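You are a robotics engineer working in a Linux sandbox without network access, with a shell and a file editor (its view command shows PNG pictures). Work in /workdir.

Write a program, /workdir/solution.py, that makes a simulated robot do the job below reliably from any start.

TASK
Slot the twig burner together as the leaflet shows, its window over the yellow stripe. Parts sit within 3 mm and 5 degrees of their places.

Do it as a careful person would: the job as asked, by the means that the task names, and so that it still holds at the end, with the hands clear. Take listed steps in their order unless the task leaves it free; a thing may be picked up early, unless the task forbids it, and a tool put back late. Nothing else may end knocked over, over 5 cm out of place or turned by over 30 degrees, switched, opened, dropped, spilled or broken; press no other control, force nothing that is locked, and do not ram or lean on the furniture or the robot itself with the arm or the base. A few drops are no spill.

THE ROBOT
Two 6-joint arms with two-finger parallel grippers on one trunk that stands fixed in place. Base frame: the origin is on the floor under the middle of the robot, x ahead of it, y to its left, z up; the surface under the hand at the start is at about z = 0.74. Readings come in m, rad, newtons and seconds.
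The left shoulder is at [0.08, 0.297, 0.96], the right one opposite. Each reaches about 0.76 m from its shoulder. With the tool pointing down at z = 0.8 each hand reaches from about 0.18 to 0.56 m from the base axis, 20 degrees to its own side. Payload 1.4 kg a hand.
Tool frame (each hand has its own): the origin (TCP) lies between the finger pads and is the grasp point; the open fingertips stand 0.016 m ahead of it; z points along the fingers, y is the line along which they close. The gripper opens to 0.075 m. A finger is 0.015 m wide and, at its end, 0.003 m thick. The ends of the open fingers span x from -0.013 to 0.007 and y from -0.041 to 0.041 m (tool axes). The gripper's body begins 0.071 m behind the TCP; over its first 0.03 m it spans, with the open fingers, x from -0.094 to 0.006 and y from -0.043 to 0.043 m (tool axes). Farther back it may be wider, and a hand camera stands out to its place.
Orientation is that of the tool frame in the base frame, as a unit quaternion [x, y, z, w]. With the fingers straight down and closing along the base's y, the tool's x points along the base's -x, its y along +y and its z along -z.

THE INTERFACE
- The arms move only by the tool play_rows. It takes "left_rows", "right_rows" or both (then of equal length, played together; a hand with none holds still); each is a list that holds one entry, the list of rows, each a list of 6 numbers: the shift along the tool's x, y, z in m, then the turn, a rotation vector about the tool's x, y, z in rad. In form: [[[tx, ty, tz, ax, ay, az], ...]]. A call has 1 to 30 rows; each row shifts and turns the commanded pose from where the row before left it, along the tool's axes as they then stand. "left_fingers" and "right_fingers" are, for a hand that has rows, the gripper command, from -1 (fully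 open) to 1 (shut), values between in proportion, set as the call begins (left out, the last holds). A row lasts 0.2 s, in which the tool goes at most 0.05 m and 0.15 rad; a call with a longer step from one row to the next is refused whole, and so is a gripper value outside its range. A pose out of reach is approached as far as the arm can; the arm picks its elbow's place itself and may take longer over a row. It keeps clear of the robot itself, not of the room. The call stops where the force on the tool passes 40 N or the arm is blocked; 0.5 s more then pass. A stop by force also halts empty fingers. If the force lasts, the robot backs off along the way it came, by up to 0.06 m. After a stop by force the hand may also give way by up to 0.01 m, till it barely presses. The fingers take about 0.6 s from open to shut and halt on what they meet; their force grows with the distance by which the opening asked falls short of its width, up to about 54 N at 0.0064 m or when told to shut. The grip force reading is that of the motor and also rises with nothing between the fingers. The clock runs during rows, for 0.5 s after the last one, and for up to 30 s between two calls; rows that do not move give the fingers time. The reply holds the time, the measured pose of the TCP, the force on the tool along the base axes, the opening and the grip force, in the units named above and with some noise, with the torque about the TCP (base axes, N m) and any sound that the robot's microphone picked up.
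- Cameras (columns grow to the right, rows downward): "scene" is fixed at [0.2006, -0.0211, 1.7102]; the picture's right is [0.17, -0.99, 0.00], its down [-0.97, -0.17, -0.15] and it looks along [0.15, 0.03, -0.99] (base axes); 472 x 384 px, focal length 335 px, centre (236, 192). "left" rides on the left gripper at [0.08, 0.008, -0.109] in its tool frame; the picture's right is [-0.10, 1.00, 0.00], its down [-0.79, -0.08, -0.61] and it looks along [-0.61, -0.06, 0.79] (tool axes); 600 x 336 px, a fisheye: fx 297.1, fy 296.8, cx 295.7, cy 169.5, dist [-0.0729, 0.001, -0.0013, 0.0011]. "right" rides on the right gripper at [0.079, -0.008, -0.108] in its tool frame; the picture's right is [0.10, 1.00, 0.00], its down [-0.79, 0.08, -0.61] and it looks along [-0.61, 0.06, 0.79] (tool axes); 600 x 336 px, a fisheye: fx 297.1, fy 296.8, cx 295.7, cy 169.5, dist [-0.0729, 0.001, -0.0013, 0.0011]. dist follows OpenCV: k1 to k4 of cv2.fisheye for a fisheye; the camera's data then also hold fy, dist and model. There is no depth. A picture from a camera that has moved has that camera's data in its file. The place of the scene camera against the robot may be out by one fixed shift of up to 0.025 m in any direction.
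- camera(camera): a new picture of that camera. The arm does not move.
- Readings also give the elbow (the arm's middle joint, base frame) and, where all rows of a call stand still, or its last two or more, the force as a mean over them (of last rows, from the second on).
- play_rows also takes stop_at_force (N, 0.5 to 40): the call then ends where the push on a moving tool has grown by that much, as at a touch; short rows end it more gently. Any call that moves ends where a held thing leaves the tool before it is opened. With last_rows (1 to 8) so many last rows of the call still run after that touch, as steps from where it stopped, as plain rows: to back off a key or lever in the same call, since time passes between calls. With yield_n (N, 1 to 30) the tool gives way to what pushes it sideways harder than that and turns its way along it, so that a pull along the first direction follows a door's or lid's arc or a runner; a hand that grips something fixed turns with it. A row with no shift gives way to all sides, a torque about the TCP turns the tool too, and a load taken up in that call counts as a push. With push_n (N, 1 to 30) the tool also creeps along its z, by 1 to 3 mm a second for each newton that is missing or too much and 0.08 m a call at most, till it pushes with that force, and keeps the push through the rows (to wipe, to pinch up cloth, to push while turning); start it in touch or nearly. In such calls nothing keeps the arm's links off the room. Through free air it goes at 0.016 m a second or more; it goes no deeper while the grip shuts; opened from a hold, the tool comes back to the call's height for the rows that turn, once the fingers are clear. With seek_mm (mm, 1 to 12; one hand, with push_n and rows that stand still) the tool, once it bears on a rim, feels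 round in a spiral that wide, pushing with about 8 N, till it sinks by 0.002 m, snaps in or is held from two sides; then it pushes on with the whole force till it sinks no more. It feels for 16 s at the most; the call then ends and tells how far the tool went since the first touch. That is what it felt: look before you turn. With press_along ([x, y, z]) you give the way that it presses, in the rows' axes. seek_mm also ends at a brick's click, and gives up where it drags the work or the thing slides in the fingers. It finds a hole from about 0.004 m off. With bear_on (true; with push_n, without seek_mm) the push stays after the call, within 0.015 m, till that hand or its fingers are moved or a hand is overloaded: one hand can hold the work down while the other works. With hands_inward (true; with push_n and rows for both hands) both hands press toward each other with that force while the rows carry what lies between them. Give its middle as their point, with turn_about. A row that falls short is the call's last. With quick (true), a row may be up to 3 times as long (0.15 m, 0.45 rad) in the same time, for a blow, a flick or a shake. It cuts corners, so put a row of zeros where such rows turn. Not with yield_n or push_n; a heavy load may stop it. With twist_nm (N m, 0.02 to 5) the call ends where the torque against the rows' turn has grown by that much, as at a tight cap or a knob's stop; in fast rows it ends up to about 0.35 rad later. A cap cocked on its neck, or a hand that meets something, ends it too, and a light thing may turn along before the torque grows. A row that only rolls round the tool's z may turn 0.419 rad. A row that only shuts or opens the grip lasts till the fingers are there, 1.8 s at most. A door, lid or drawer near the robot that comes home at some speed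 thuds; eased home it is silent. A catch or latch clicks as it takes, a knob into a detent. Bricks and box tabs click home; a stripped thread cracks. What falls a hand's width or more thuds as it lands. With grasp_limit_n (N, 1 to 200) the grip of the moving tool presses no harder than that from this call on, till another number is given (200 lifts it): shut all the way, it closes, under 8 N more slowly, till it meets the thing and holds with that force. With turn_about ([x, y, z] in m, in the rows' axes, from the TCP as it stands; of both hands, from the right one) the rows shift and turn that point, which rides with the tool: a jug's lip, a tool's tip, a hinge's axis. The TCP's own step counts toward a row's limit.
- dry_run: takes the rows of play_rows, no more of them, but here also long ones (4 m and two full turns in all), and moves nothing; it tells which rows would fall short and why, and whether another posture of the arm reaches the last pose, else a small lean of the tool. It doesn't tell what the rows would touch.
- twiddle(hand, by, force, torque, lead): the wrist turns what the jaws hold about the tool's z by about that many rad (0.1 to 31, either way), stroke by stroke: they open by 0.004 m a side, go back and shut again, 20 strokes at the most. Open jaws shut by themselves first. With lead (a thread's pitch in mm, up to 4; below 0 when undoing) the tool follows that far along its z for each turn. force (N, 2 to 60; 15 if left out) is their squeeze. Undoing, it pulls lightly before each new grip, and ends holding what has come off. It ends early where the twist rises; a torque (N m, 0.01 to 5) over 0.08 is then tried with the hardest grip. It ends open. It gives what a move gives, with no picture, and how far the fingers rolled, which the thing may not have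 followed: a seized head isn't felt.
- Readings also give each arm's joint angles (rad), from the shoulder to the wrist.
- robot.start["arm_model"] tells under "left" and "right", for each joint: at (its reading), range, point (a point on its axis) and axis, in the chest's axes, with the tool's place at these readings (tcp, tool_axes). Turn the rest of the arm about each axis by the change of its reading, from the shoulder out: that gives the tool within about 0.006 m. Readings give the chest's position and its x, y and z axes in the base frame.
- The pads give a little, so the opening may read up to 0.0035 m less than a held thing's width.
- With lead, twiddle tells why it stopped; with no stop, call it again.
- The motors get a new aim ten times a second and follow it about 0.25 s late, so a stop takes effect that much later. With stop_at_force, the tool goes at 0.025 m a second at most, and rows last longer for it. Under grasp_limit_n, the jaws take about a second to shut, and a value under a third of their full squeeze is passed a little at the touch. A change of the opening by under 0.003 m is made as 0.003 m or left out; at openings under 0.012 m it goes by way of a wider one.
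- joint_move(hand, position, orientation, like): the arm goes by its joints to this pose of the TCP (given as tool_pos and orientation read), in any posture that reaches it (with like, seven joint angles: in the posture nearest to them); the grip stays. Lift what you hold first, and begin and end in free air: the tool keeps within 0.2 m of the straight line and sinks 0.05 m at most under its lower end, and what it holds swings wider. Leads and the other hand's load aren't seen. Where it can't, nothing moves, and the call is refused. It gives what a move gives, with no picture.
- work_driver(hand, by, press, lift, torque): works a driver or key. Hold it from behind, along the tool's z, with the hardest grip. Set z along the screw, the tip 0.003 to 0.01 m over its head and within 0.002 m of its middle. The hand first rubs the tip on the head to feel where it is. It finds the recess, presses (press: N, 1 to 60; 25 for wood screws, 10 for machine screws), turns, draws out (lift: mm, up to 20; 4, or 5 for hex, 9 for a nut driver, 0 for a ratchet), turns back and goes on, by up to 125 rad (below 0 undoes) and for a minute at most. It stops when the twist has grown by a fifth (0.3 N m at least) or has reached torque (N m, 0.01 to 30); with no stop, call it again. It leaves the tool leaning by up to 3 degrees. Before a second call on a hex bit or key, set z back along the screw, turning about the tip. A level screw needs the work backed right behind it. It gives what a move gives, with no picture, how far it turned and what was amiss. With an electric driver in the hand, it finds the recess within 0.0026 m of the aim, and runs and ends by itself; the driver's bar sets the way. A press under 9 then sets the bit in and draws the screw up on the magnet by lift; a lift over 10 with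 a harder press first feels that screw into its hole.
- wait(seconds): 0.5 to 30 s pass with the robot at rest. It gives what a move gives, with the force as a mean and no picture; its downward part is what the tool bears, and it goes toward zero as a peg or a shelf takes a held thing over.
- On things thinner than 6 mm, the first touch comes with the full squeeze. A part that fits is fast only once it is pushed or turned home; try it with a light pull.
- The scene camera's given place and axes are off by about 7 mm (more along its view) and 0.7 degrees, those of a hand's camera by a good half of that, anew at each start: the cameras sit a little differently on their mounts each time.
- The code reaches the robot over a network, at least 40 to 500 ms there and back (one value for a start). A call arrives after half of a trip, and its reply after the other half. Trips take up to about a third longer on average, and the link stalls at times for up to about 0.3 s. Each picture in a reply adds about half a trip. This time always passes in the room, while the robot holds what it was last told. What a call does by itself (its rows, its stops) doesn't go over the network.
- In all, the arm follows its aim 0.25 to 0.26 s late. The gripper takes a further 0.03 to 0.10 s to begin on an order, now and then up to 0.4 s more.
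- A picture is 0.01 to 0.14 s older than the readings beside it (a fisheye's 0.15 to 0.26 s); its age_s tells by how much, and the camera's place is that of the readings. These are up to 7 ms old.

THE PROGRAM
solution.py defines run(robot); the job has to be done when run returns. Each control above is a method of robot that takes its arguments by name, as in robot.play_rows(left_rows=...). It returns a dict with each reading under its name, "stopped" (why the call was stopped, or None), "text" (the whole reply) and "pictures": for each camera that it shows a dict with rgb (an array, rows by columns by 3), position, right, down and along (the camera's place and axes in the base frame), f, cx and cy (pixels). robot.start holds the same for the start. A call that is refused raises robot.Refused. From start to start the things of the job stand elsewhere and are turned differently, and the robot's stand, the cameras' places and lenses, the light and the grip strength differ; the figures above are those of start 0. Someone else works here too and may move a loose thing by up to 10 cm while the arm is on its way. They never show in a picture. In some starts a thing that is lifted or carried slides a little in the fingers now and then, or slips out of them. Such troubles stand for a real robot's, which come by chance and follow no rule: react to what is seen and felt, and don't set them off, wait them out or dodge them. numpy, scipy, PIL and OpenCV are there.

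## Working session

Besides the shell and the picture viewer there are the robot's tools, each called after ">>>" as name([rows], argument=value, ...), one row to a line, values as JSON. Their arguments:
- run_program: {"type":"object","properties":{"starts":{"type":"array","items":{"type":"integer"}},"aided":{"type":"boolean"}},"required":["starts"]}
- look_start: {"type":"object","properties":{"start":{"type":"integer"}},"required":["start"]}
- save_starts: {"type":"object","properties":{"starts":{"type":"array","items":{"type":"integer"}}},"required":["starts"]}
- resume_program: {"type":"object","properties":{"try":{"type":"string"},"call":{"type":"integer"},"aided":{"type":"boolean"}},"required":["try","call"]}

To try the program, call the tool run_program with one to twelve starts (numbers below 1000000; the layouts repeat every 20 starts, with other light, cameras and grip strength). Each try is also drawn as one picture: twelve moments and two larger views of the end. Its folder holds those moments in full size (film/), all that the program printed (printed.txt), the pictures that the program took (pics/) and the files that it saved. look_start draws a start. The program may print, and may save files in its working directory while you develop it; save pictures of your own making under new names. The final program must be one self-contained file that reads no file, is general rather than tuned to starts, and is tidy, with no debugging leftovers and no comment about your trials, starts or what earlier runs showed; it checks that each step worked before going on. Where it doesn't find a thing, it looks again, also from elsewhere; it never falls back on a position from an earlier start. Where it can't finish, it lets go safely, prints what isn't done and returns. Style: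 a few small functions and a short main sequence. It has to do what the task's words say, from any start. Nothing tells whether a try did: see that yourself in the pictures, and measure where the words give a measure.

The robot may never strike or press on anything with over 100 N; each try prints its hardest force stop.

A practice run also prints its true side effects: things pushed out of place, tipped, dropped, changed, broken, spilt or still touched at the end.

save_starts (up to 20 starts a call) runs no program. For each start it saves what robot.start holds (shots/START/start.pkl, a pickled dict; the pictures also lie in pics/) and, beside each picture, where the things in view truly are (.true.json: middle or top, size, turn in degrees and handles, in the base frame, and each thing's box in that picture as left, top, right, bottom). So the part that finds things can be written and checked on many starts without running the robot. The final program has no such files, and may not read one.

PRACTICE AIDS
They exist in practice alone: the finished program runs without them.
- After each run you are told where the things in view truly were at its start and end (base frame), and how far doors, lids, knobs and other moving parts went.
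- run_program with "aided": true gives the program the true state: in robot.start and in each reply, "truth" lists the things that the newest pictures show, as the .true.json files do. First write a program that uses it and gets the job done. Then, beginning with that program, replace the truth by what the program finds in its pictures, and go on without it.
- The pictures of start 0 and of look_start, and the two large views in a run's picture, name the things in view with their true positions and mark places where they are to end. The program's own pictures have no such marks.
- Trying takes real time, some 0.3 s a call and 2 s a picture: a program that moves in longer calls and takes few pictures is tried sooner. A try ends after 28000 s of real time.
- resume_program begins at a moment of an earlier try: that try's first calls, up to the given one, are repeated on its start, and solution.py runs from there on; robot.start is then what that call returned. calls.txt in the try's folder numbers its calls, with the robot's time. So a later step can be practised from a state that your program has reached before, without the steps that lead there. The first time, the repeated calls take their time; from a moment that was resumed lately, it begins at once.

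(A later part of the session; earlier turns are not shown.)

>>> run_program(starts=[60,63,65,70,72,73,74,75,76,77,78,79])

```text
start 60: the program ran to its end; ended at 1021 s after 562 calls; force stops 0; side effects: none; picture: runs/028_start60/film.png
truly, at the start (base frame, m): side plate middle [0.443, 0.311, 0.808], turned -1.0 degrees; side plate middle [0.442, 0.275, 0.808], turned -1.0 degrees; plain plate middle [0.442, 0.239, 0.801], turned -1.0 degrees; window plate middle [0.441, 0.203, 0.801], turned -1.0 degrees; fire grate middle [0.233, -0.049, 0.752], turned -4.0 degrees; firebrick liner middle [0.51, -0.109, 0.803], turned -91.0 degrees; firebrick liner middle [0.509, -0.161, 0.803], turned -91.0 degrees; flue top middle [0.345, -0.19, 0.75], turned 3.0 degrees; lower pot bar middle [0.229, 0.221, 0.762], turned 8.0 degrees; upper pot bar middle [0.235, 0.181, 0.762], turned 8.0 degrees; bar comb middle [0.232, 0.201, 0.749], turned -82.0 degrees; plate comb middle [0.442, 0.257, 0.756], turned -91.0 degrees; burner foot plate middle [0.375, 0.075, 0.746], turned -90.0 degrees; liner comb middle [0.51, -0.135, 0.752], turned -91.0 degrees; leaflet middle [0.678, 0.067, 0.873], turned -90.0 degrees
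truly, at the end (base frame, m): side plate middle [0.375, 0.027, 0.807], turned 0.0 degrees; side plate middle [0.375, 0.123, 0.807], turned 1.0 degrees; plain plate middle [0.423, 0.075, 0.807], turned -90.0 degrees; window plate middle [0.327, 0.075, 0.807], turned -90.0 degrees; fire grate middle [0.375, 0.075, 0.756], turned -90.0 degrees; firebrick liner middle [0.376, 0.111, 0.801], turned -90.0 degrees; firebrick liner middle [0.374, 0.039, 0.801], turned -90.0 degrees; flue top middle [0.376, 0.075, 0.872], turned -90.0 degrees; lower pot bar middle [0.229, 0.221, 0.762], turned 8.0 degrees; upper pot bar middle [0.235, 0.181, 0.762], turned 8.0 degrees; blanket middle [0.419, -0.427, 0.763], its own corners [[0.283, -0.424, 0.741], [0.389, -0.472, 0.741], [0.488, -0.38, 0.745], [0.446, -0.512, 0.741]], 21% lying open; plate comb middle [0.442, 0.257, 0.756], turned -91.0 degrees; bar comb middle [0.232, 0.201, 0.749], turned -82.0 degrees; burner foot plate middle [0.375, 0.075, 0.746], turned -90.0 degrees; liner comb middle [0.509, -0.136, 0.752], turned -90.0 degrees
<run_path>.Trouble: the lower pot bar could not be taken up
calls 562 pics 151 cpu 58

start 63: the program ran to its end; ended at 764 s after 599 calls; force stops 0; side effects: none; picture: runs/028_start63/film.png
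truly, at the start (base frame, m): side plate middle [0.521, 0.197, 0.808], turned 0.0 degrees; side plate middle [0.521, 0.161, 0.808], turned 0.0 degrees; plain plate middle [0.521, 0.125, 0.801], turned 0.0 degrees; window plate middle [0.521, 0.089, 0.801], turned 0.0 degrees; fire grate middle [0.336, -0.241, 0.752], turned 147.0 degrees; firebrick liner middle [0.602, -0.165, 0.803], turned -94.0 degrees; firebrick liner middle [0.598, -0.217, 0.803], turned -94.0 degrees; flue top middle [0.466, -0.236, 0.75], turned -94.0 degrees; lower pot bar middle [0.338, 0.102, 0.762], turned -13.0 degrees; upper pot bar middle [0.329, 0.063, 0.762], turned -13.0 degrees; burner foot plate middle [0.475, -0.025, 0.746], turned -90.0 degrees; bar comb middle [0.333, 0.082, 0.749], turned -103.0 degrees; liner comb middle [0.6, -0.191, 0.752], turned -94.0 degrees; plate comb middle [0.521, 0.143, 0.756], turned -90.0 degrees
truly, at the end (base frame, m): side plate middle [0.476, -0.073, 0.807], turned 0.0 degrees; side plate middle [0.475, 0.023, 0.807], turned 0.0 degrees; plain plate middle [0.523, -0.025, 0.807], turned 90.0 degrees; window plate middle [0.428, -0.025, 0.807], turned -90.0 degrees; fire grate middle [0.476, -0.024, 0.756], turned 90.0 degrees; firebrick liner middle [0.475, 0.011, 0.801], turned -90.0 degrees; firebrick liner middle [0.475, -0.061, 0.801], turned -90.0 degrees; flue top middle [0.475, -0.025, 0.872], turned -90.0 degrees; lower pot bar middle [0.475, -0.025, 0.884], turned 0.0 degrees; upper pot bar middle [0.475, -0.025, 0.884], turned 90.0 degrees; blanket middle [0.519, -0.527, 0.763], its own corners [[0.384, -0.524, 0.741], [0.489, -0.572, 0.741], [0.588, -0.48, 0.745], [0.546, -0.612, 0.741]], 21% lying open; bar comb middle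 [0.332, 0.078, 0.749], turned -103.0 degrees; plate comb middle [0.519, 0.141, 0.756], turned -88.0 degrees; liner comb middle [0.6, -0.193, 0.752], turned -94.0 degrees
calls 599 pics 139 cpu 42

start 65: the program ran to its end; ended at 798 s after 579 calls; force stops 0; side effects: camp back is still touched; picture: runs/028_start65/film.png
truly, at the start (base frame, m): side plate middle [0.487, 0.31, 0.808], turned 5.0 degrees; side plate middle [0.49, 0.274, 0.808], turned 5.0 degrees; plain plate middle [0.493, 0.238, 0.801], turned 5.0 degrees; window plate middle [0.496, 0.202, 0.801], turned 5.0 degrees; fire grate middle [0.277, 0.113, 0.752], turned 158.0 degrees; firebrick liner middle [0.52, -0.057, 0.803], turned -104.0 degrees; firebrick liner middle [0.508, -0.107, 0.803], turned -104.0 degrees; flue top middle [0.308, -0.103, 0.75], turned -5.0 degrees; lower pot bar middle [0.35, 0.268, 0.762], turned 0.0 degrees; upper pot bar middle [0.35, 0.228, 0.762], turned 0.0 degrees; bar comb middle [0.35, 0.248, 0.749], turned -90.0 degrees; plate comb middle [0.491, 0.256, 0.756], turned -85.0 degrees; burner foot plate middle [0.425, 0.075, 0.746], turned -90.0 degrees; liner comb middle [0.514, -0.082, 0.752], turned -104.0 degrees; leaflet middle [0.695, 0.075, 0.873], turned -87.0 degrees
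truly, at the end (base frame, m): side plate middle [0.426, 0.049, 0.811], turned 3.0 degrees; side plate middle [0.423, 0.141, 0.807], turned 3.0 degrees; plain plate middle [0.472, 0.101, 0.945], turned -87.0 degrees; window plate middle [0.496, 0.202, 0.801], turned 5.0 degrees; fire grate middle [0.425, 0.086, 0.756], turned -87.0 degrees; firebrick liner middle [0.423, 0.122, 0.801], turned -87.0 degrees; firebrick liner middle [0.426, 0.058, 0.801], turned -87.0 degrees; flue top middle [0.308, -0.103, 0.75], turned -5.0 degrees; lower pot bar middle [0.35, 0.268, 0.762], turned 0.0 degrees; upper pot bar middle [0.35, 0.228, 0.762], turned 0.0 degrees; liner comb middle [0.513, -0.083, 0.752], turned -105.0 degrees; burner foot plate middle [0.425, 0.086, 0.746], turned -87.0 degrees; leaflet middle [0.695, 0.075, 0.873], turned -87.0 degrees; plate comb middle [0.491, 0.256, 0.756], turned -85.0 degrees; bar comb middle [0.35, 0.248, 0.749], turned -90.0 degrees; blanket middle [0.469, -0.427, 0.763], its own corners [[0.333, -0.424, 0.741], [0.439, -0.472, 0.741], [0.538, -0.38, 0.745], [0.496, -0.512, 0.741]], 21% lying open
<run_path>.Trouble: the plain plate does not go in
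calls 579 pics 104 cpu 33

start 70: the program ran to its end; ended at 607 s after 463 calls; force stops 0; side effects: none; picture: runs/028_start70/film.png
truly, at the start (base frame, m): side plate middle [0.525, 0.299, 0.808], turned 2.0 degrees; side plate middle [0.527, 0.263, 0.808], turned 2.0 degrees; plain plate middle [0.528, 0.228, 0.801], turned 2.0 degrees; window plate middle [0.53, 0.192, 0.801], turned 2.0 degrees; fire grate middle [0.596, -0.19, 0.752], turned -113.0 degrees; firebrick liner middle [0.609, -0.053, 0.803], turned -88.0 degrees; firebrick liner middle [0.611, -0.105, 0.803], turned -88.0 degrees; flue top middle [0.43, -0.228, 0.75], turned 116.0 degrees; lower pot bar middle [0.332, 0.232, 0.762], turned -4.0 degrees; upper pot bar middle [0.329, 0.192, 0.762], turned -4.0 degrees; blanket middle [0.519, -0.427, 0.763], its own corners [[0.383, -0.424, 0.741], [0.489, -0.472, 0.741], [0.587, -0.38, 0.745], [0.546, -0.512, 0.741]], 21% lying open; bar comb middle [0.331, 0.212, 0.749], turned -94.0 degrees
truly, at the end (base frame, m): side plate middle [0.475, 0.027, 0.807], turned 0.0 degrees; side plate middle [0.474, 0.123, 0.807], turned 0.0 degrees; plain plate middle [0.522, 0.075, 0.807], turned -90.0 degrees; window plate middle [0.427, 0.074, 0.807], turned -90.0 degrees; fire grate middle [0.474, 0.075, 0.756], turned -90.0 degrees; firebrick liner middle [0.475, 0.111, 0.801], turned -90.0 degrees; firebrick liner middle [0.474, 0.039, 0.801], turned -90.0 degrees; flue top middle [0.474, 0.074, 0.872], turned 90.0 degrees; lower pot bar middle [0.473, 0.074, 0.884], turned 0.0 degrees; upper pot bar middle [0.474, 0.074, 0.884], turned -89.0 degrees; bar comb middle [0.331, 0.214, 0.749], turned -95.0 degrees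; blanket middle [0.519, -0.427, 0.763], its own corners [[0.383, -0.424, 0.741], [0.489, -0.472, 0.741], [0.587, -0.38, 0.745], [0.546, -0.512, 0.741]], 21% lying open; plate comb middle [0.527, 0.247, 0.756], turned -88.0 degrees
calls 463 pics 128 cpu 38

start 72: the program ran to its end; ended at 824 s after 586 calls; force stops 0; side effects: none; picture: runs/028_start72/film.png
truly, at the start (base frame, m): side plate middle [0.483, 0.3, 0.808], turned 9.0 degrees; side plate middle [0.488, 0.265, 0.808], turned 9.0 degrees; plain plate middle [0.494, 0.229, 0.801], turned 9.0 degrees; window plate middle [0.5, 0.194, 0.801], turned 9.0 degrees; fire grate middle [0.278, 0.105, 0.752], turned 83.0 degrees; firebrick liner middle [0.526, -0.068, 0.803], turned -94.0 degrees; firebrick liner middle [0.523, -0.12, 0.803], turned -94.0 degrees; flue top middle [0.37, -0.114, 0.75], turned -115.0 degrees; lower pot bar middle [0.318, 0.233, 0.762], turned -7.0 degrees; upper pot bar middle [0.313, 0.194, 0.762], turned -7.0 degrees; bar comb middle [0.315, 0.213, 0.749], turned -97.0 degrees; blanket middle [0.469, -0.427, 0.763], its own corners [[0.333, -0.424, 0.741], [0.439, -0.472, 0.741], [0.538, -0.38, 0.745], [0.496, -0.512, 0.741]], 21% lying open; plate comb middle [0.491, 0.247, 0.756], turned -81.0 degrees; burner foot plate middle [0.425, 0.075, 0.746], turned -90.0 degrees; liner comb middle [0.524, -0.094, 0.752], turned -94.0 degrees
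truly, at the end (base frame, m): side plate middle [0.424, 0.027, 0.807], turned 0.0 degrees; side plate middle [0.424, 0.123, 0.807], turned 0.0 degrees; plain plate middle [0.472, 0.075, 0.807], turned -90.0 degrees; window plate middle [0.376, 0.075, 0.807], turned -90.0 degrees; fire grate middle [0.424, 0.076, 0.756], turned -90.0 degrees; firebrick liner middle [0.425, 0.111, 0.801], turned -90.0 degrees; firebrick liner middle [0.425, 0.039, 0.801], turned -90.0 degrees; flue top middle [0.425, 0.075, 0.872], turned -90.0 degrees; lower pot bar middle [0.424, 0.075, 0.884], turned 0.0 degrees; upper pot bar middle [0.424, 0.075, 0.884], turned -90.0 degrees; blanket middle [0.469, -0.427, 0.763], its own corners [[0.333, -0.424, 0.741], [0.439, -0.472, 0.741], [0.538, -0.38, 0.745], [0.496, -0.512, 0.741]], 21% lying open; bar comb middle [0.315, 0.215, 0.749], turned -97.0 degrees; plate comb middle [0.491, 0.247, 0.756], turned -81.0 degrees; liner comb middle [0.522, -0.101, 0.752], turned -93.0 degrees; burner foot plate middle [0.425, 0.075, 0.746], turned -90.0 degrees
calls 586 pics 137 cpu 44

start 73: the program ran to its end; ended at 271 s after 164 calls; force stops 0; side effects: camp side0 on the floor; picture: runs/028_start73/film.png
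truly, at the start (base frame, m): side plate middle [0.525, 0.359, 0.808], turned -2.0 degrees; side plate middle [0.523, 0.323, 0.808], turned -2.0 degrees; plain plate middle [0.522, 0.287, 0.801], turned -2.0 degrees; window plate middle [0.52, 0.251, 0.801], turned -2.0 degrees; fire grate middle [0.316, -0.121, 0.752], turned -162.0 degrees; firebrick liner middle [0.594, -0.054, 0.803], turned -88.0 degrees; firebrick liner middle [0.596, -0.106, 0.803], turned -88.0 degrees; flue top middle [0.472, -0.151, 0.75], turned 92.0 degrees; lower pot bar middle [0.362, 0.313, 0.762], turned -14.0 degrees; upper pot bar middle [0.352, 0.274, 0.762], turned -14.0 degrees; bar comb middle [0.357, 0.293, 0.749], turned -104.0 degrees; blanket middle [0.519, -0.377, 0.763], its own corners [[0.383, -0.374, 0.741], [0.489, -0.422, 0.741], [0.588, -0.33, 0.745], [0.546, -0.462, 0.741]], 21% lying open; plate comb middle [0.522, 0.305, 0.756], turned -92.0 degrees; burner foot plate middle [0.475, 0.125, 0.746], turned -90.0 degrees
truly, at the end (base frame, m): side plate middle [0.541, 0.527, 0.001], turned -1.0 degrees; side plate middle [0.523, 0.323, 0.808], turned -2.0 degrees; plain plate middle [0.522, 0.287, 0.801], turned -2.0 degrees; window plate middle [0.52, 0.251, 0.801], turned -2.0 degrees; fire grate middle [0.475, 0.126, 0.756], turned -90.0 degrees; firebrick liner middle [0.475, 0.161, 0.801], turned -90.0 degrees; firebrick liner middle [0.475, 0.089, 0.801], turned -90.0 degrees; flue top middle [0.472, -0.151, 0.75], turned 92.0 degrees; lower pot bar middle [0.362, 0.313, 0.762], turned -14.0 degrees; upper pot bar middle [0.352, 0.274, 0.762], turned -14.0 degrees; plate comb middle [0.522, 0.305, 0.756], turned -92.0 degrees; bar comb middle [0.357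, 0.293, 0.749], turned -104.0 degrees; burner foot plate middle [0.475, 0.125, 0.746], turned -90.0 degrees; leaflet middle [0.771, 0.16, 0.873], turned -93.0 degrees; blanket middle [0.519, -0.377, 0.763], its own corners [[0.383, -0.374, 0.741], [0.489, -0.422, 0.741], [0.588, -0.33, 0.745], [0.546, -0.462, 0.741]], 21% lying open
<run_path>.Trouble: the right side plate has fallen
calls 164 pics 46 cpu 21

start 74: the program ran to its end; ended at 151 s after 55 calls; force stops 0; side effects: none; picture: runs/028_start74/film.png
truly, at the start (base frame, m): side plate middle [0.429, 0.266, 0.808], turned 1.0 degrees; side plate middle [0.43, 0.23, 0.808], turned 1.0 degrees; plain plate middle [0.43, 0.194, 0.801], turned 1.0 degrees; window plate middle [0.431, 0.158, 0.801], turned 1.0 degrees; fire grate middle [0.216, -0.131, 0.752], turned 107.0 degrees; firebrick liner middle [0.513, -0.1, 0.803], turned -93.0 degrees; firebrick liner middle [0.511, -0.151, 0.803], turned -93.0 degrees; flue top middle [0.367, -0.216, 0.75], turned -134.0 degrees; lower pot bar middle [0.264, 0.222, 0.762], turned -18.0 degrees; upper pot bar middle [0.251, 0.184, 0.762], turned -18.0 degrees; burner foot plate middle [0.375, 0.025, 0.746], turned -90.0 degrees; bar comb middle [0.257, 0.203, 0.749], turned -108.0 degrees; liner comb middle [0.512, -0.126, 0.752], turned -93.0 degrees; plate comb middle [0.43, 0.212, 0.756], turned -89.0 degrees; leaflet middle [0.678, 0.037, 0.873], turned -89.0 degrees
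truly, at the end (base frame, m): side plate middle [0.429, 0.266, 0.808], turned 1.0 degrees; side plate middle [0.43, 0.23, 0.808], turned 1.0 degrees; plain plate middle [0.43, 0.194, 0.801], turned 1.0 degrees; window plate middle [0.431, 0.158, 0.801], turned 1.0 degrees; fire grate middle [0.216, -0.131, 0.752], turned 107.0 degrees; firebrick liner middle [0.513, -0.1, 0.803], turned -93.0 degrees; firebrick liner middle [0.511, -0.151, 0.803], turned -93.0 degrees; flue top middle [0.321, -0.237, 0.75], turned -132.0 degrees; lower pot bar middle [0.264, 0.222, 0.762], turned -18.0 degrees; upper pot bar middle [0.251, 0.184, 0.762], turned -18.0 degrees; blanket middle [0.419, -0.477, 0.763], its own corners [[0.283, -0.474, 0.741], [0.389, -0.522, 0.741], [0.487, -0.43, 0.745], [0.446, -0.562, 0.741]], 21% lying open; bar comb middle [0.257, 0.203, 0.749], turned -108.0 degrees; plate comb middle [0.43, 0.212, 0.756], turned -89.0 degrees; liner comb middle [0.512, -0.126, 0.752], turned -93.0 degrees
<run_path>.Trouble: the fire grate could not be taken up
calls 55 pics 20 cpu 22

start 75: the program ran to its end; ended at 282 s after 178 calls; force stops 0; side effects: camp grate is still touched; picture: runs/028_start75/film.png
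truly, at the start (base frame, m): side plate middle [0.495, 0.264, 0.808], turned 1.0 degrees; side plate middle [0.496, 0.228, 0.808], turned 1.0 degrees; plain plate middle [0.497, 0.192, 0.801], turned 1.0 degrees; window plate middle [0.497, 0.156, 0.801], turned 1.0 degrees; fire grate middle [0.226, 0.022, 0.752], turned 80.0 degrees; firebrick liner middle [0.486, -0.1, 0.803], turned -80.0 degrees; firebrick liner middle [0.495, -0.151, 0.803], turned -80.0 degrees; flue top middle [0.382, -0.265, 0.75], turned -11.0 degrees; lower pot bar middle [0.278, 0.215, 0.762], turned 15.0 degrees; upper pot bar middle [0.289, 0.176, 0.762], turned 15.0 degrees; bar comb middle [0.284, 0.195, 0.749], turned -75.0 degrees; burner foot plate middle [0.375, 0.025, 0.746], turned -90.0 degrees; plate comb middle [0.496, 0.21, 0.756], turned -89.0 degrees; liner comb middle [0.491, -0.125, 0.752], turned -80.0 degrees; leaflet middle [0.674, 0.025, 0.873], turned -90.0 degrees
truly, at the end (base frame, m): side plate middle [0.495, 0.264, 0.808], turned 1.0 degrees; side plate middle [0.496, 0.228, 0.808], turned 1.0 degrees; plain plate middle [0.497, 0.192, 0.801], turned 1.0 degrees; window plate middle [0.497, 0.156, 0.801], turned 1.0 degrees; fire grate middle [0.37, 0.025, 0.764], turned 90.0 degrees; firebrick liner middle [0.486, -0.1, 0.803], turned -80.0 degrees; firebrick liner middle [0.495, -0.151, 0.803], turned -80.0 degrees; flue top middle [0.382, -0.265, 0.75], turned -11.0 degrees; lower pot bar middle [0.278, 0.215, 0.762], turned 15.0 degrees; upper pot bar middle [0.289, 0.176, 0.762], turned 15.0 degrees; burner foot plate middle [0.375, 0.025, 0.746], turned -90.0 degrees; liner comb middle [0.491, -0.125, 0.752], turned -80.0 degrees; bar comb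 middle [0.284, 0.195, 0.749], turned -75.0 degrees; plate comb middle [0.496, 0.21, 0.756], turned -89.0 degrees; leaflet middle [0.674, 0.025, 0.873], turned -90.0 degrees; blanket middle [0.419, -0.477, 0.763], its own corners [[0.283, -0.474, 0.741], [0.389, -0.522, 0.741], [0.488, -0.43, 0.745], [0.446, -0.562, 0.741]], 21% lying open
<run_path>.Trouble: the fire grate does not go in
calls 178 pics 43 cpu 18

start 76: the program ran to its end; ended at 638 s after 463 calls; force stops 0; side effects: none; picture: runs/028_start76/film.png
truly, at the start (base frame, m): side plate middle [0.563, 0.245, 0.808], turned 2.0 degrees; side plate middle [0.564, 0.209, 0.808], turned 2.0 degrees; plain plate middle [0.565, 0.173, 0.801], turned 2.0 degrees; window plate middle [0.566, 0.137, 0.801], turned 2.0 degrees; fire grate middle [0.325, 0.054, 0.752], turned -72.0 degrees; firebrick liner middle [0.517, -0.132, 0.803], turned -78.0 degrees; firebrick liner middle [0.528, -0.183, 0.803], turned -78.0 degrees; flue top middle [0.36, -0.232, 0.75], turned 131.0 degrees; lower pot bar middle [0.393, 0.221, 0.762], turned -19.0 degrees; upper pot bar middle [0.38, 0.183, 0.762], turned -19.0 degrees; bar comb middle [0.386, 0.202, 0.749], turned -109.0 degrees; plate comb middle [0.564, 0.191, 0.756], turned -88.0 degrees; burner foot plate middle [0.475, 0.025, 0.746], turned -90.0 degrees; liner comb middle [0.522, -0.158, 0.752], turned -78.0 degrees
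truly, at the end (base frame, m): side plate middle [0.475, -0.023, 0.807], turned 0.0 degrees; side plate middle [0.475, 0.073, 0.807], turned 0.0 degrees; plain plate middle [0.523, 0.024, 0.807], turned -90.0 degrees; window plate middle [0.427, 0.025, 0.807], turned -90.0 degrees; fire grate middle [0.475, 0.025, 0.756], turned -90.0 degrees; firebrick liner middle [0.475, 0.061, 0.801], turned -90.0 degrees; firebrick liner middle [0.475, -0.011, 0.801], turned -90.0 degrees; flue top middle [0.475, 0.025, 0.872], turned 89.0 degrees; lower pot bar middle [0.475, 0.025, 0.884], turned 0.0 degrees; upper pot bar middle [0.475, 0.024, 0.884], turned -90.0 degrees; blanket middle [0.519, -0.477, 0.763], its own corners [[0.383, -0.474, 0.741], [0.489, -0.522, 0.741], [0.588, -0.43, 0.745], [0.546, -0.562, 0.741]], 21% lying open; bar comb middle [0.386, 0.202, 0.749], turned -109.0 degrees; liner comb middle [0.522, -0.158, 0.752], turned -78.0 degrees; plate comb middle [0.564, 0.192, 0.756], turned -89.0 degrees
calls 463 pics 127 cpu 40

start 77: the program ran to its end; ended at 741 s after 480 calls; force stops 0; side effects: none; picture: runs/028_start77/film.png
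truly, at the start (base frame, m): side plate middle [0.487, 0.262, 0.808], turned -7.0 degrees; side plate middle [0.483, 0.226, 0.808], turned -7.0 degrees; plain plate middle [0.478, 0.19, 0.801], turned -7.0 degrees; window plate middle [0.474, 0.155, 0.801], turned -7.0 degrees; fire grate middle [0.285, -0.244, 0.752], turned 179.0 degrees; firebrick liner middle [0.545, -0.118, 0.803], turned -106.0 degrees; firebrick liner middle [0.531, -0.168, 0.803], turned -106.0 degrees; flue top middle [0.4, -0.155, 0.75], turned -83.0 degrees; lower pot bar middle [0.33, 0.238, 0.762], turned -3.0 degrees; upper pot bar middle [0.328, 0.198, 0.762], turned -3.0 degrees; bar comb middle [0.329, 0.218, 0.749], turned -93.0 degrees; plate comb middle [0.481, 0.208, 0.756], turned -97.0 degrees; burner foot plate middle [0.425, 0.025, 0.746], turned -90.0 degrees; liner comb middle [0.538, -0.143, 0.752], turned -106.0 degrees; blanket middle [0.469, -0.477, 0.763], its own corners [[0.333, -0.474, 0.741], [0.439, -0.522, 0.741], [0.537, -0.43, 0.745], [0.496, -0.562, 0.741]], 21% lying open; leaflet middle [0.717, 0.01, 0.873], turned -92.0 degrees
truly, at the end (base frame, m): side plate middle [0.425, -0.023, 0.807], turned 0.0 degrees; side plate middle [0.425, 0.073, 0.807], turned 0.0 degrees; plain plate middle [0.473, 0.025, 0.807], turned -90.0 degrees; window plate middle [0.377, 0.025, 0.807], turned -90.0 degrees; fire grate middle [0.425, 0.026, 0.756], turned 90.0 degrees; firebrick liner middle [0.425, 0.061, 0.801], turned -90.0 degrees; firebrick liner middle [0.425, -0.011, 0.801], turned -90.0 degrees; flue top middle [0.425, 0.026, 0.872], turned -90.0 degrees; lower pot bar middle [0.425, 0.025, 0.884], turned 0.0 degrees; upper pot bar middle [0.425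, 0.025, 0.884], turned -90.0 degrees; blanket middle [0.469, -0.477, 0.763], its own corners [[0.333, -0.474, 0.741], [0.439, -0.522, 0.741], [0.537, -0.43, 0.745], [0.496, -0.562, 0.741]], 21% lying open; bar comb middle [0.328, 0.22, 0.749], turned -93.0 degrees; plate comb middle [0.48, 0.209, 0.756], turned -97.0 degrees; liner comb middle [0.537, -0.145, 0.752], turned -106.0 degrees
calls 480 pics 127 cpu 38

start 78: the program ran to its end; ended at 773 s after 480 calls; force stops 0; side effects: none; picture: runs/028_start78/film.png
truly, at the start (base frame, m): side plate middle [0.486, 0.305, 0.808], turned -9.0 degrees; side plate middle [0.48, 0.269, 0.808], turned -9.0 degrees; plain plate middle [0.474, 0.234, 0.801], turned -9.0 degrees; window plate middle [0.468, 0.198, 0.801], turned -9.0 degrees; fire grate middle [0.271, 0.088, 0.752], turned 46.0 degrees; firebrick liner middle [0.545, -0.078, 0.803], turned -99.0 degrees; firebrick liner middle [0.537, -0.13, 0.803], turned -99.0 degrees; flue top middle [0.339, -0.11, 0.75], turned -81.0 degrees; lower pot bar middle [0.333, 0.248, 0.762], turned -16.0 degrees; upper pot bar middle [0.322, 0.21, 0.762], turned -16.0 degrees; bar comb middle [0.327, 0.229, 0.749], turned -106.0 degrees; burner foot plate middle [0.425, 0.075, 0.746], turned -90.0 degrees; plate comb middle [0.477, 0.251, 0.756], turned -99.0 degrees; liner comb middle [0.541, -0.104, 0.752], turned -99.0 degrees
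truly, at the end (base frame, m): side plate middle [0.425, 0.027, 0.807], turned 0.0 degrees; side plate middle [0.425, 0.123, 0.807], turned 0.0 degrees; plain plate middle [0.473, 0.075, 0.807], turned -90.0 degrees; window plate middle [0.377, 0.075, 0.807], turned -90.0 degrees; fire grate middle [0.425, 0.076, 0.756], turned -90.0 degrees; firebrick liner middle [0.424, 0.111, 0.801], turned -90.0 degrees; firebrick liner middle [0.425, 0.039, 0.801], turned -90.0 degrees; flue top middle [0.424, 0.076, 0.872], turned -90.0 degrees; lower pot bar middle [0.424, 0.075, 0.884], turned 0.0 degrees; upper pot bar middle [0.425, 0.075, 0.884], turned -90.0 degrees; blanket middle [0.469, -0.427, 0.763], its own corners [[0.333, -0.424, 0.741], [0.439, -0.472, 0.741], [0.538, -0.38, 0.745], [0.496, -0.512, 0.741]], 21% lying open; bar comb middle [0.327, 0.229, 0.749], turned -106.0 degrees; plate comb middle [0.477, 0.251, 0.756], turned -99.0 degrees; burner foot plate middle [0.425, 0.075, 0.746], turned -90.0 degrees
calls 480 pics 132 cpu 41

start 79: the program ran to its end; ended at 701 s after 521 calls; force stops 0; side effects: none; picture: runs/028_start79/film.png
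truly, at the start (base frame, m): side plate middle [0.541, 0.242, 0.808], turned -1.0 degrees; side plate middle [0.54, 0.206, 0.808], turned -1.0 degrees; plain plate middle [0.54, 0.17, 0.801], turned -1.0 degrees; window plate middle [0.539, 0.134, 0.801], turned -1.0 degrees; fire grate middle [0.281, -0.097, 0.752], turned 79.0 degrees; firebrick liner middle [0.562, -0.13, 0.803], turned -89.0 degrees; firebrick liner middle [0.563, -0.182, 0.803], turned -89.0 degrees; flue top middle [0.358, -0.285, 0.75], turned -7.0 degrees; lower pot bar middle [0.34, 0.198, 0.762], turned 5.0 degrees; upper pot bar middle [0.343, 0.158, 0.762], turned 5.0 degrees; bar comb middle [0.342, 0.178, 0.749], turned -85.0 degrees; blanket middle [0.469, -0.477, 0.763], its own corners [[0.333, -0.474, 0.741], [0.439, -0.522, 0.741], [0.538, -0.43, 0.745], [0.496, -0.562, 0.741]], 21% lying open; plate comb middle [0.54, 0.188, 0.756], turned -91.0 degrees; burner foot plate middle [0.425, 0.025, 0.746], turned -90.0 degrees; liner comb middle [0.563, -0.156, 0.752], turned -89.0 degrees
truly, at the end (base frame, m): side plate middle [0.426, -0.023, 0.807], turned 0.0 degrees; side plate middle [0.425, 0.073, 0.807], turned 0.0 degrees; plain plate middle [0.473, 0.024, 0.807], turned -90.0 degrees; window plate middle [0.377, 0.025, 0.807], turned -90.0 degrees; fire grate middle [0.425, 0.025, 0.756], turned 90.0 degrees; firebrick liner middle [0.425, 0.061, 0.801], turned -90.0 degrees; firebrick liner middle [0.425, -0.01, 0.801], turned -90.0 degrees; flue top middle [0.426, 0.023, 0.872], turned -90.0 degrees; lower pot bar middle [0.425, 0.023, 0.885], turned 0.0 degrees; upper pot bar middle [0.425, 0.023, 0.885], turned -90.0 degrees; blanket middle [0.469, -0.477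, 0.763], its own corners [[0.333, -0.474, 0.741], [0.439, -0.522, 0.741], [0.538, -0.43, 0.745], [0.496, -0.562, 0.741]], 21% lying open; bar comb middle [0.341, 0.179, 0.749], turned -85.0 degrees; plate comb middle [0.54, 0.19, 0.756], turned -91.0 degrees; liner comb middle [0.562, -0.157, 0.752], turned -89.0 degrees
calls 521 pics 135 cpu 42
```

```bash
cd /workdir; ./sm 028 | cut -c1-420; ./lg 028_start73 | tail -12 | head -8; ./lg 028_start74 | sed -n '12,40p' | cut -c1-150
```

```text
028_start60  |FG@13 r15L11 S:s0.46 r15L11 S:s0.43 r15L11 S:s0.49 r15L11 |LL@108 r25 |RL@149 r15 |RSP@188 l15 |LSP@233 l15 tops[ 35.7 -36.1] |PP@281 l20x |WP@379 l15 tops[ 36. -36.] |FT@439 r20 |LPB@476  S:s0.57  S:s0.55  S:s0.55  S:s0.56  S:s0.57  S:s0.56  ## <run_path>.Trouble: the lower pot bar could not be taken up
028_start63  |FG@13 r15 |LL@53 r25xx |RL@121 r25 |RSP@174 l35 |LSP@219 l20 tops[ 34.9 -37.8] |PP@264 r55 |WP@324 l30xx tops[ 36.5 -35.9] |FT@467 r15 |LPB@512 r20 |UPB@556 r30/20
028_start65  |FG@13 l15 |LL@56 l35 |RL@108 r15 |RSP@155 l15 |LSP@204 l15 tops[ 36. -36.1] |PP@253 l30xxxxxxxxxx ## <run_path>.Trouble: the plain plate does not go in
028_start70  |FG@12 r30L11 |LL@55 r45 |RL@96 r40 |RSP@139 l20 |LSP@182 l15 tops[ 36.7 -36.4] |PP@227 l50 |WP@279 l30 tops[ 36.6 -36.5] |FT@335 r40 |LPB@379 l15 |UPB@419 l30/20
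028_start72  |FG@13 r15 |LL@61  S:s0.44 r30 |RL@109 r15 |RSP@153 l15 |LSP@200 l15 tops[ 36.2 -36.1] |PP@252 l35x |WP@369 l15x tops[ 36.8 -35.8] |FT@475 l15 |LPB@511 l10 |UPB@545 l35/20
028_start73  |FG@12 l15 |LL@49 r55 |RL@93 r35 |RSP@141 l15 !160 the held thing left the to  * slip right side plate [524.5 350.7 782.7]  !161 play_rows heard: thud  ## <run_path>.Trouble: the right side plate has fallen
028_start74  |FG@13  S:s0.55  S:s0.55  S:s0.55  S:s0.55  S:s0.55  S:s0.55  ## <run_path>.Trouble: the fire grate could not be taken up
028_start75  |FG@13 l-15xxxxxxxxxx ## <run_path>.Trouble: the fire grate does not go in
028_start76  |FG@13 r15 |LL@57 r30 |RL@97 r15 |RSP@137 l25 |LSP@180 l20 tops[ 35.7 -36.2] |PP@223 l50 |WP@283 l25 tops[ 35.8 -36.5] |FT@343 r25 |LPB@382 l20 |UPB@422 l20/-30
028_start77  |FG@13 r15 |LL@55 r25 |RL@104 r15 |RSP@150 l15 |LSP@194 l15 tops[ 35.6 -36.4] |PP@239 l35 |WP@296 l15 tops[ 35.5 -36.7] |FT@351 r20 |LPB@390 l15 |UPB@442 l20/20
028_start78  |FG@13  S:s0.56 r15/-15 |LL@55 r35x |RL@114 r20 |RSP@161 l15 |LSP@199 l15 tops[ 35.8 -35.8] |PP@243 l35 |WP@296 l15 tops[ 36. -35.9] |FT@359 l15 |LPB@402 l15 |UPB@442 l40/20
028_start79  |FG@13 l0/15 |LL@51 r20x |RL@117 r15 |RSP@163 l15 |LSP@204 l15 tops[ 35.6 -36.1] |PP@252 l40x |WP@344 l20 tops[ 36.5 -36. ] |FT@396  S:s0.51 r15 |LPB@446 l15 |UPB@485 l15/-30
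 File "solution.py", line 1486, in assemble
 File "solution.py", line 1371, in pick
 File "solution.py", line 1343, in take
 File "solution.py", line 1354, in lift
 File "solution.py", line 664, in glide
 File "solution.py", line 647, in sweep
 File "solution.py", line 636, in play
 File "solution.py", line 1574, in run
== mark pick fire grate call 13
 grip left (180, 30, -15, 0, 0.8, 0.0)
 search scene fire grate 0.55 [222.5 -132.5 15. ]
 grip left (180, 30, -15, 0, 0.8, 0.0)
 search scene fire grate 0.55 [222.5 -132.5 15. ]
 grip left (180, 30, -15, 0, 0.8, 0.0)
 search scene fire grate 0.55 [222.5 -132.5 15. ]
 grip left (180, 30, -15, 0, 0.7, 0.0)
 grip left (0, -10, 0, 0, 0.6, 0.0)
 search scene fire grate 0.55 [220. -130. 15.]
 grip left (0, -10, 0, 0, 0.7, 0.0)
 search scene fire grate 0.55 [220. -130. 15.]
 grip left (0, -10, 0, 0, 0.7, 0.0)
 search scene fire grate 0.55 [220. -130. 15.]
 File "solution.py", line 1574, in run
 File "solution.py", line 1503, in run
 File "solution.py", line 1486, in assemble
 File "solution.py", line 1375, in pick
<run_path>.Trouble: the fire grate could not be taken up
```

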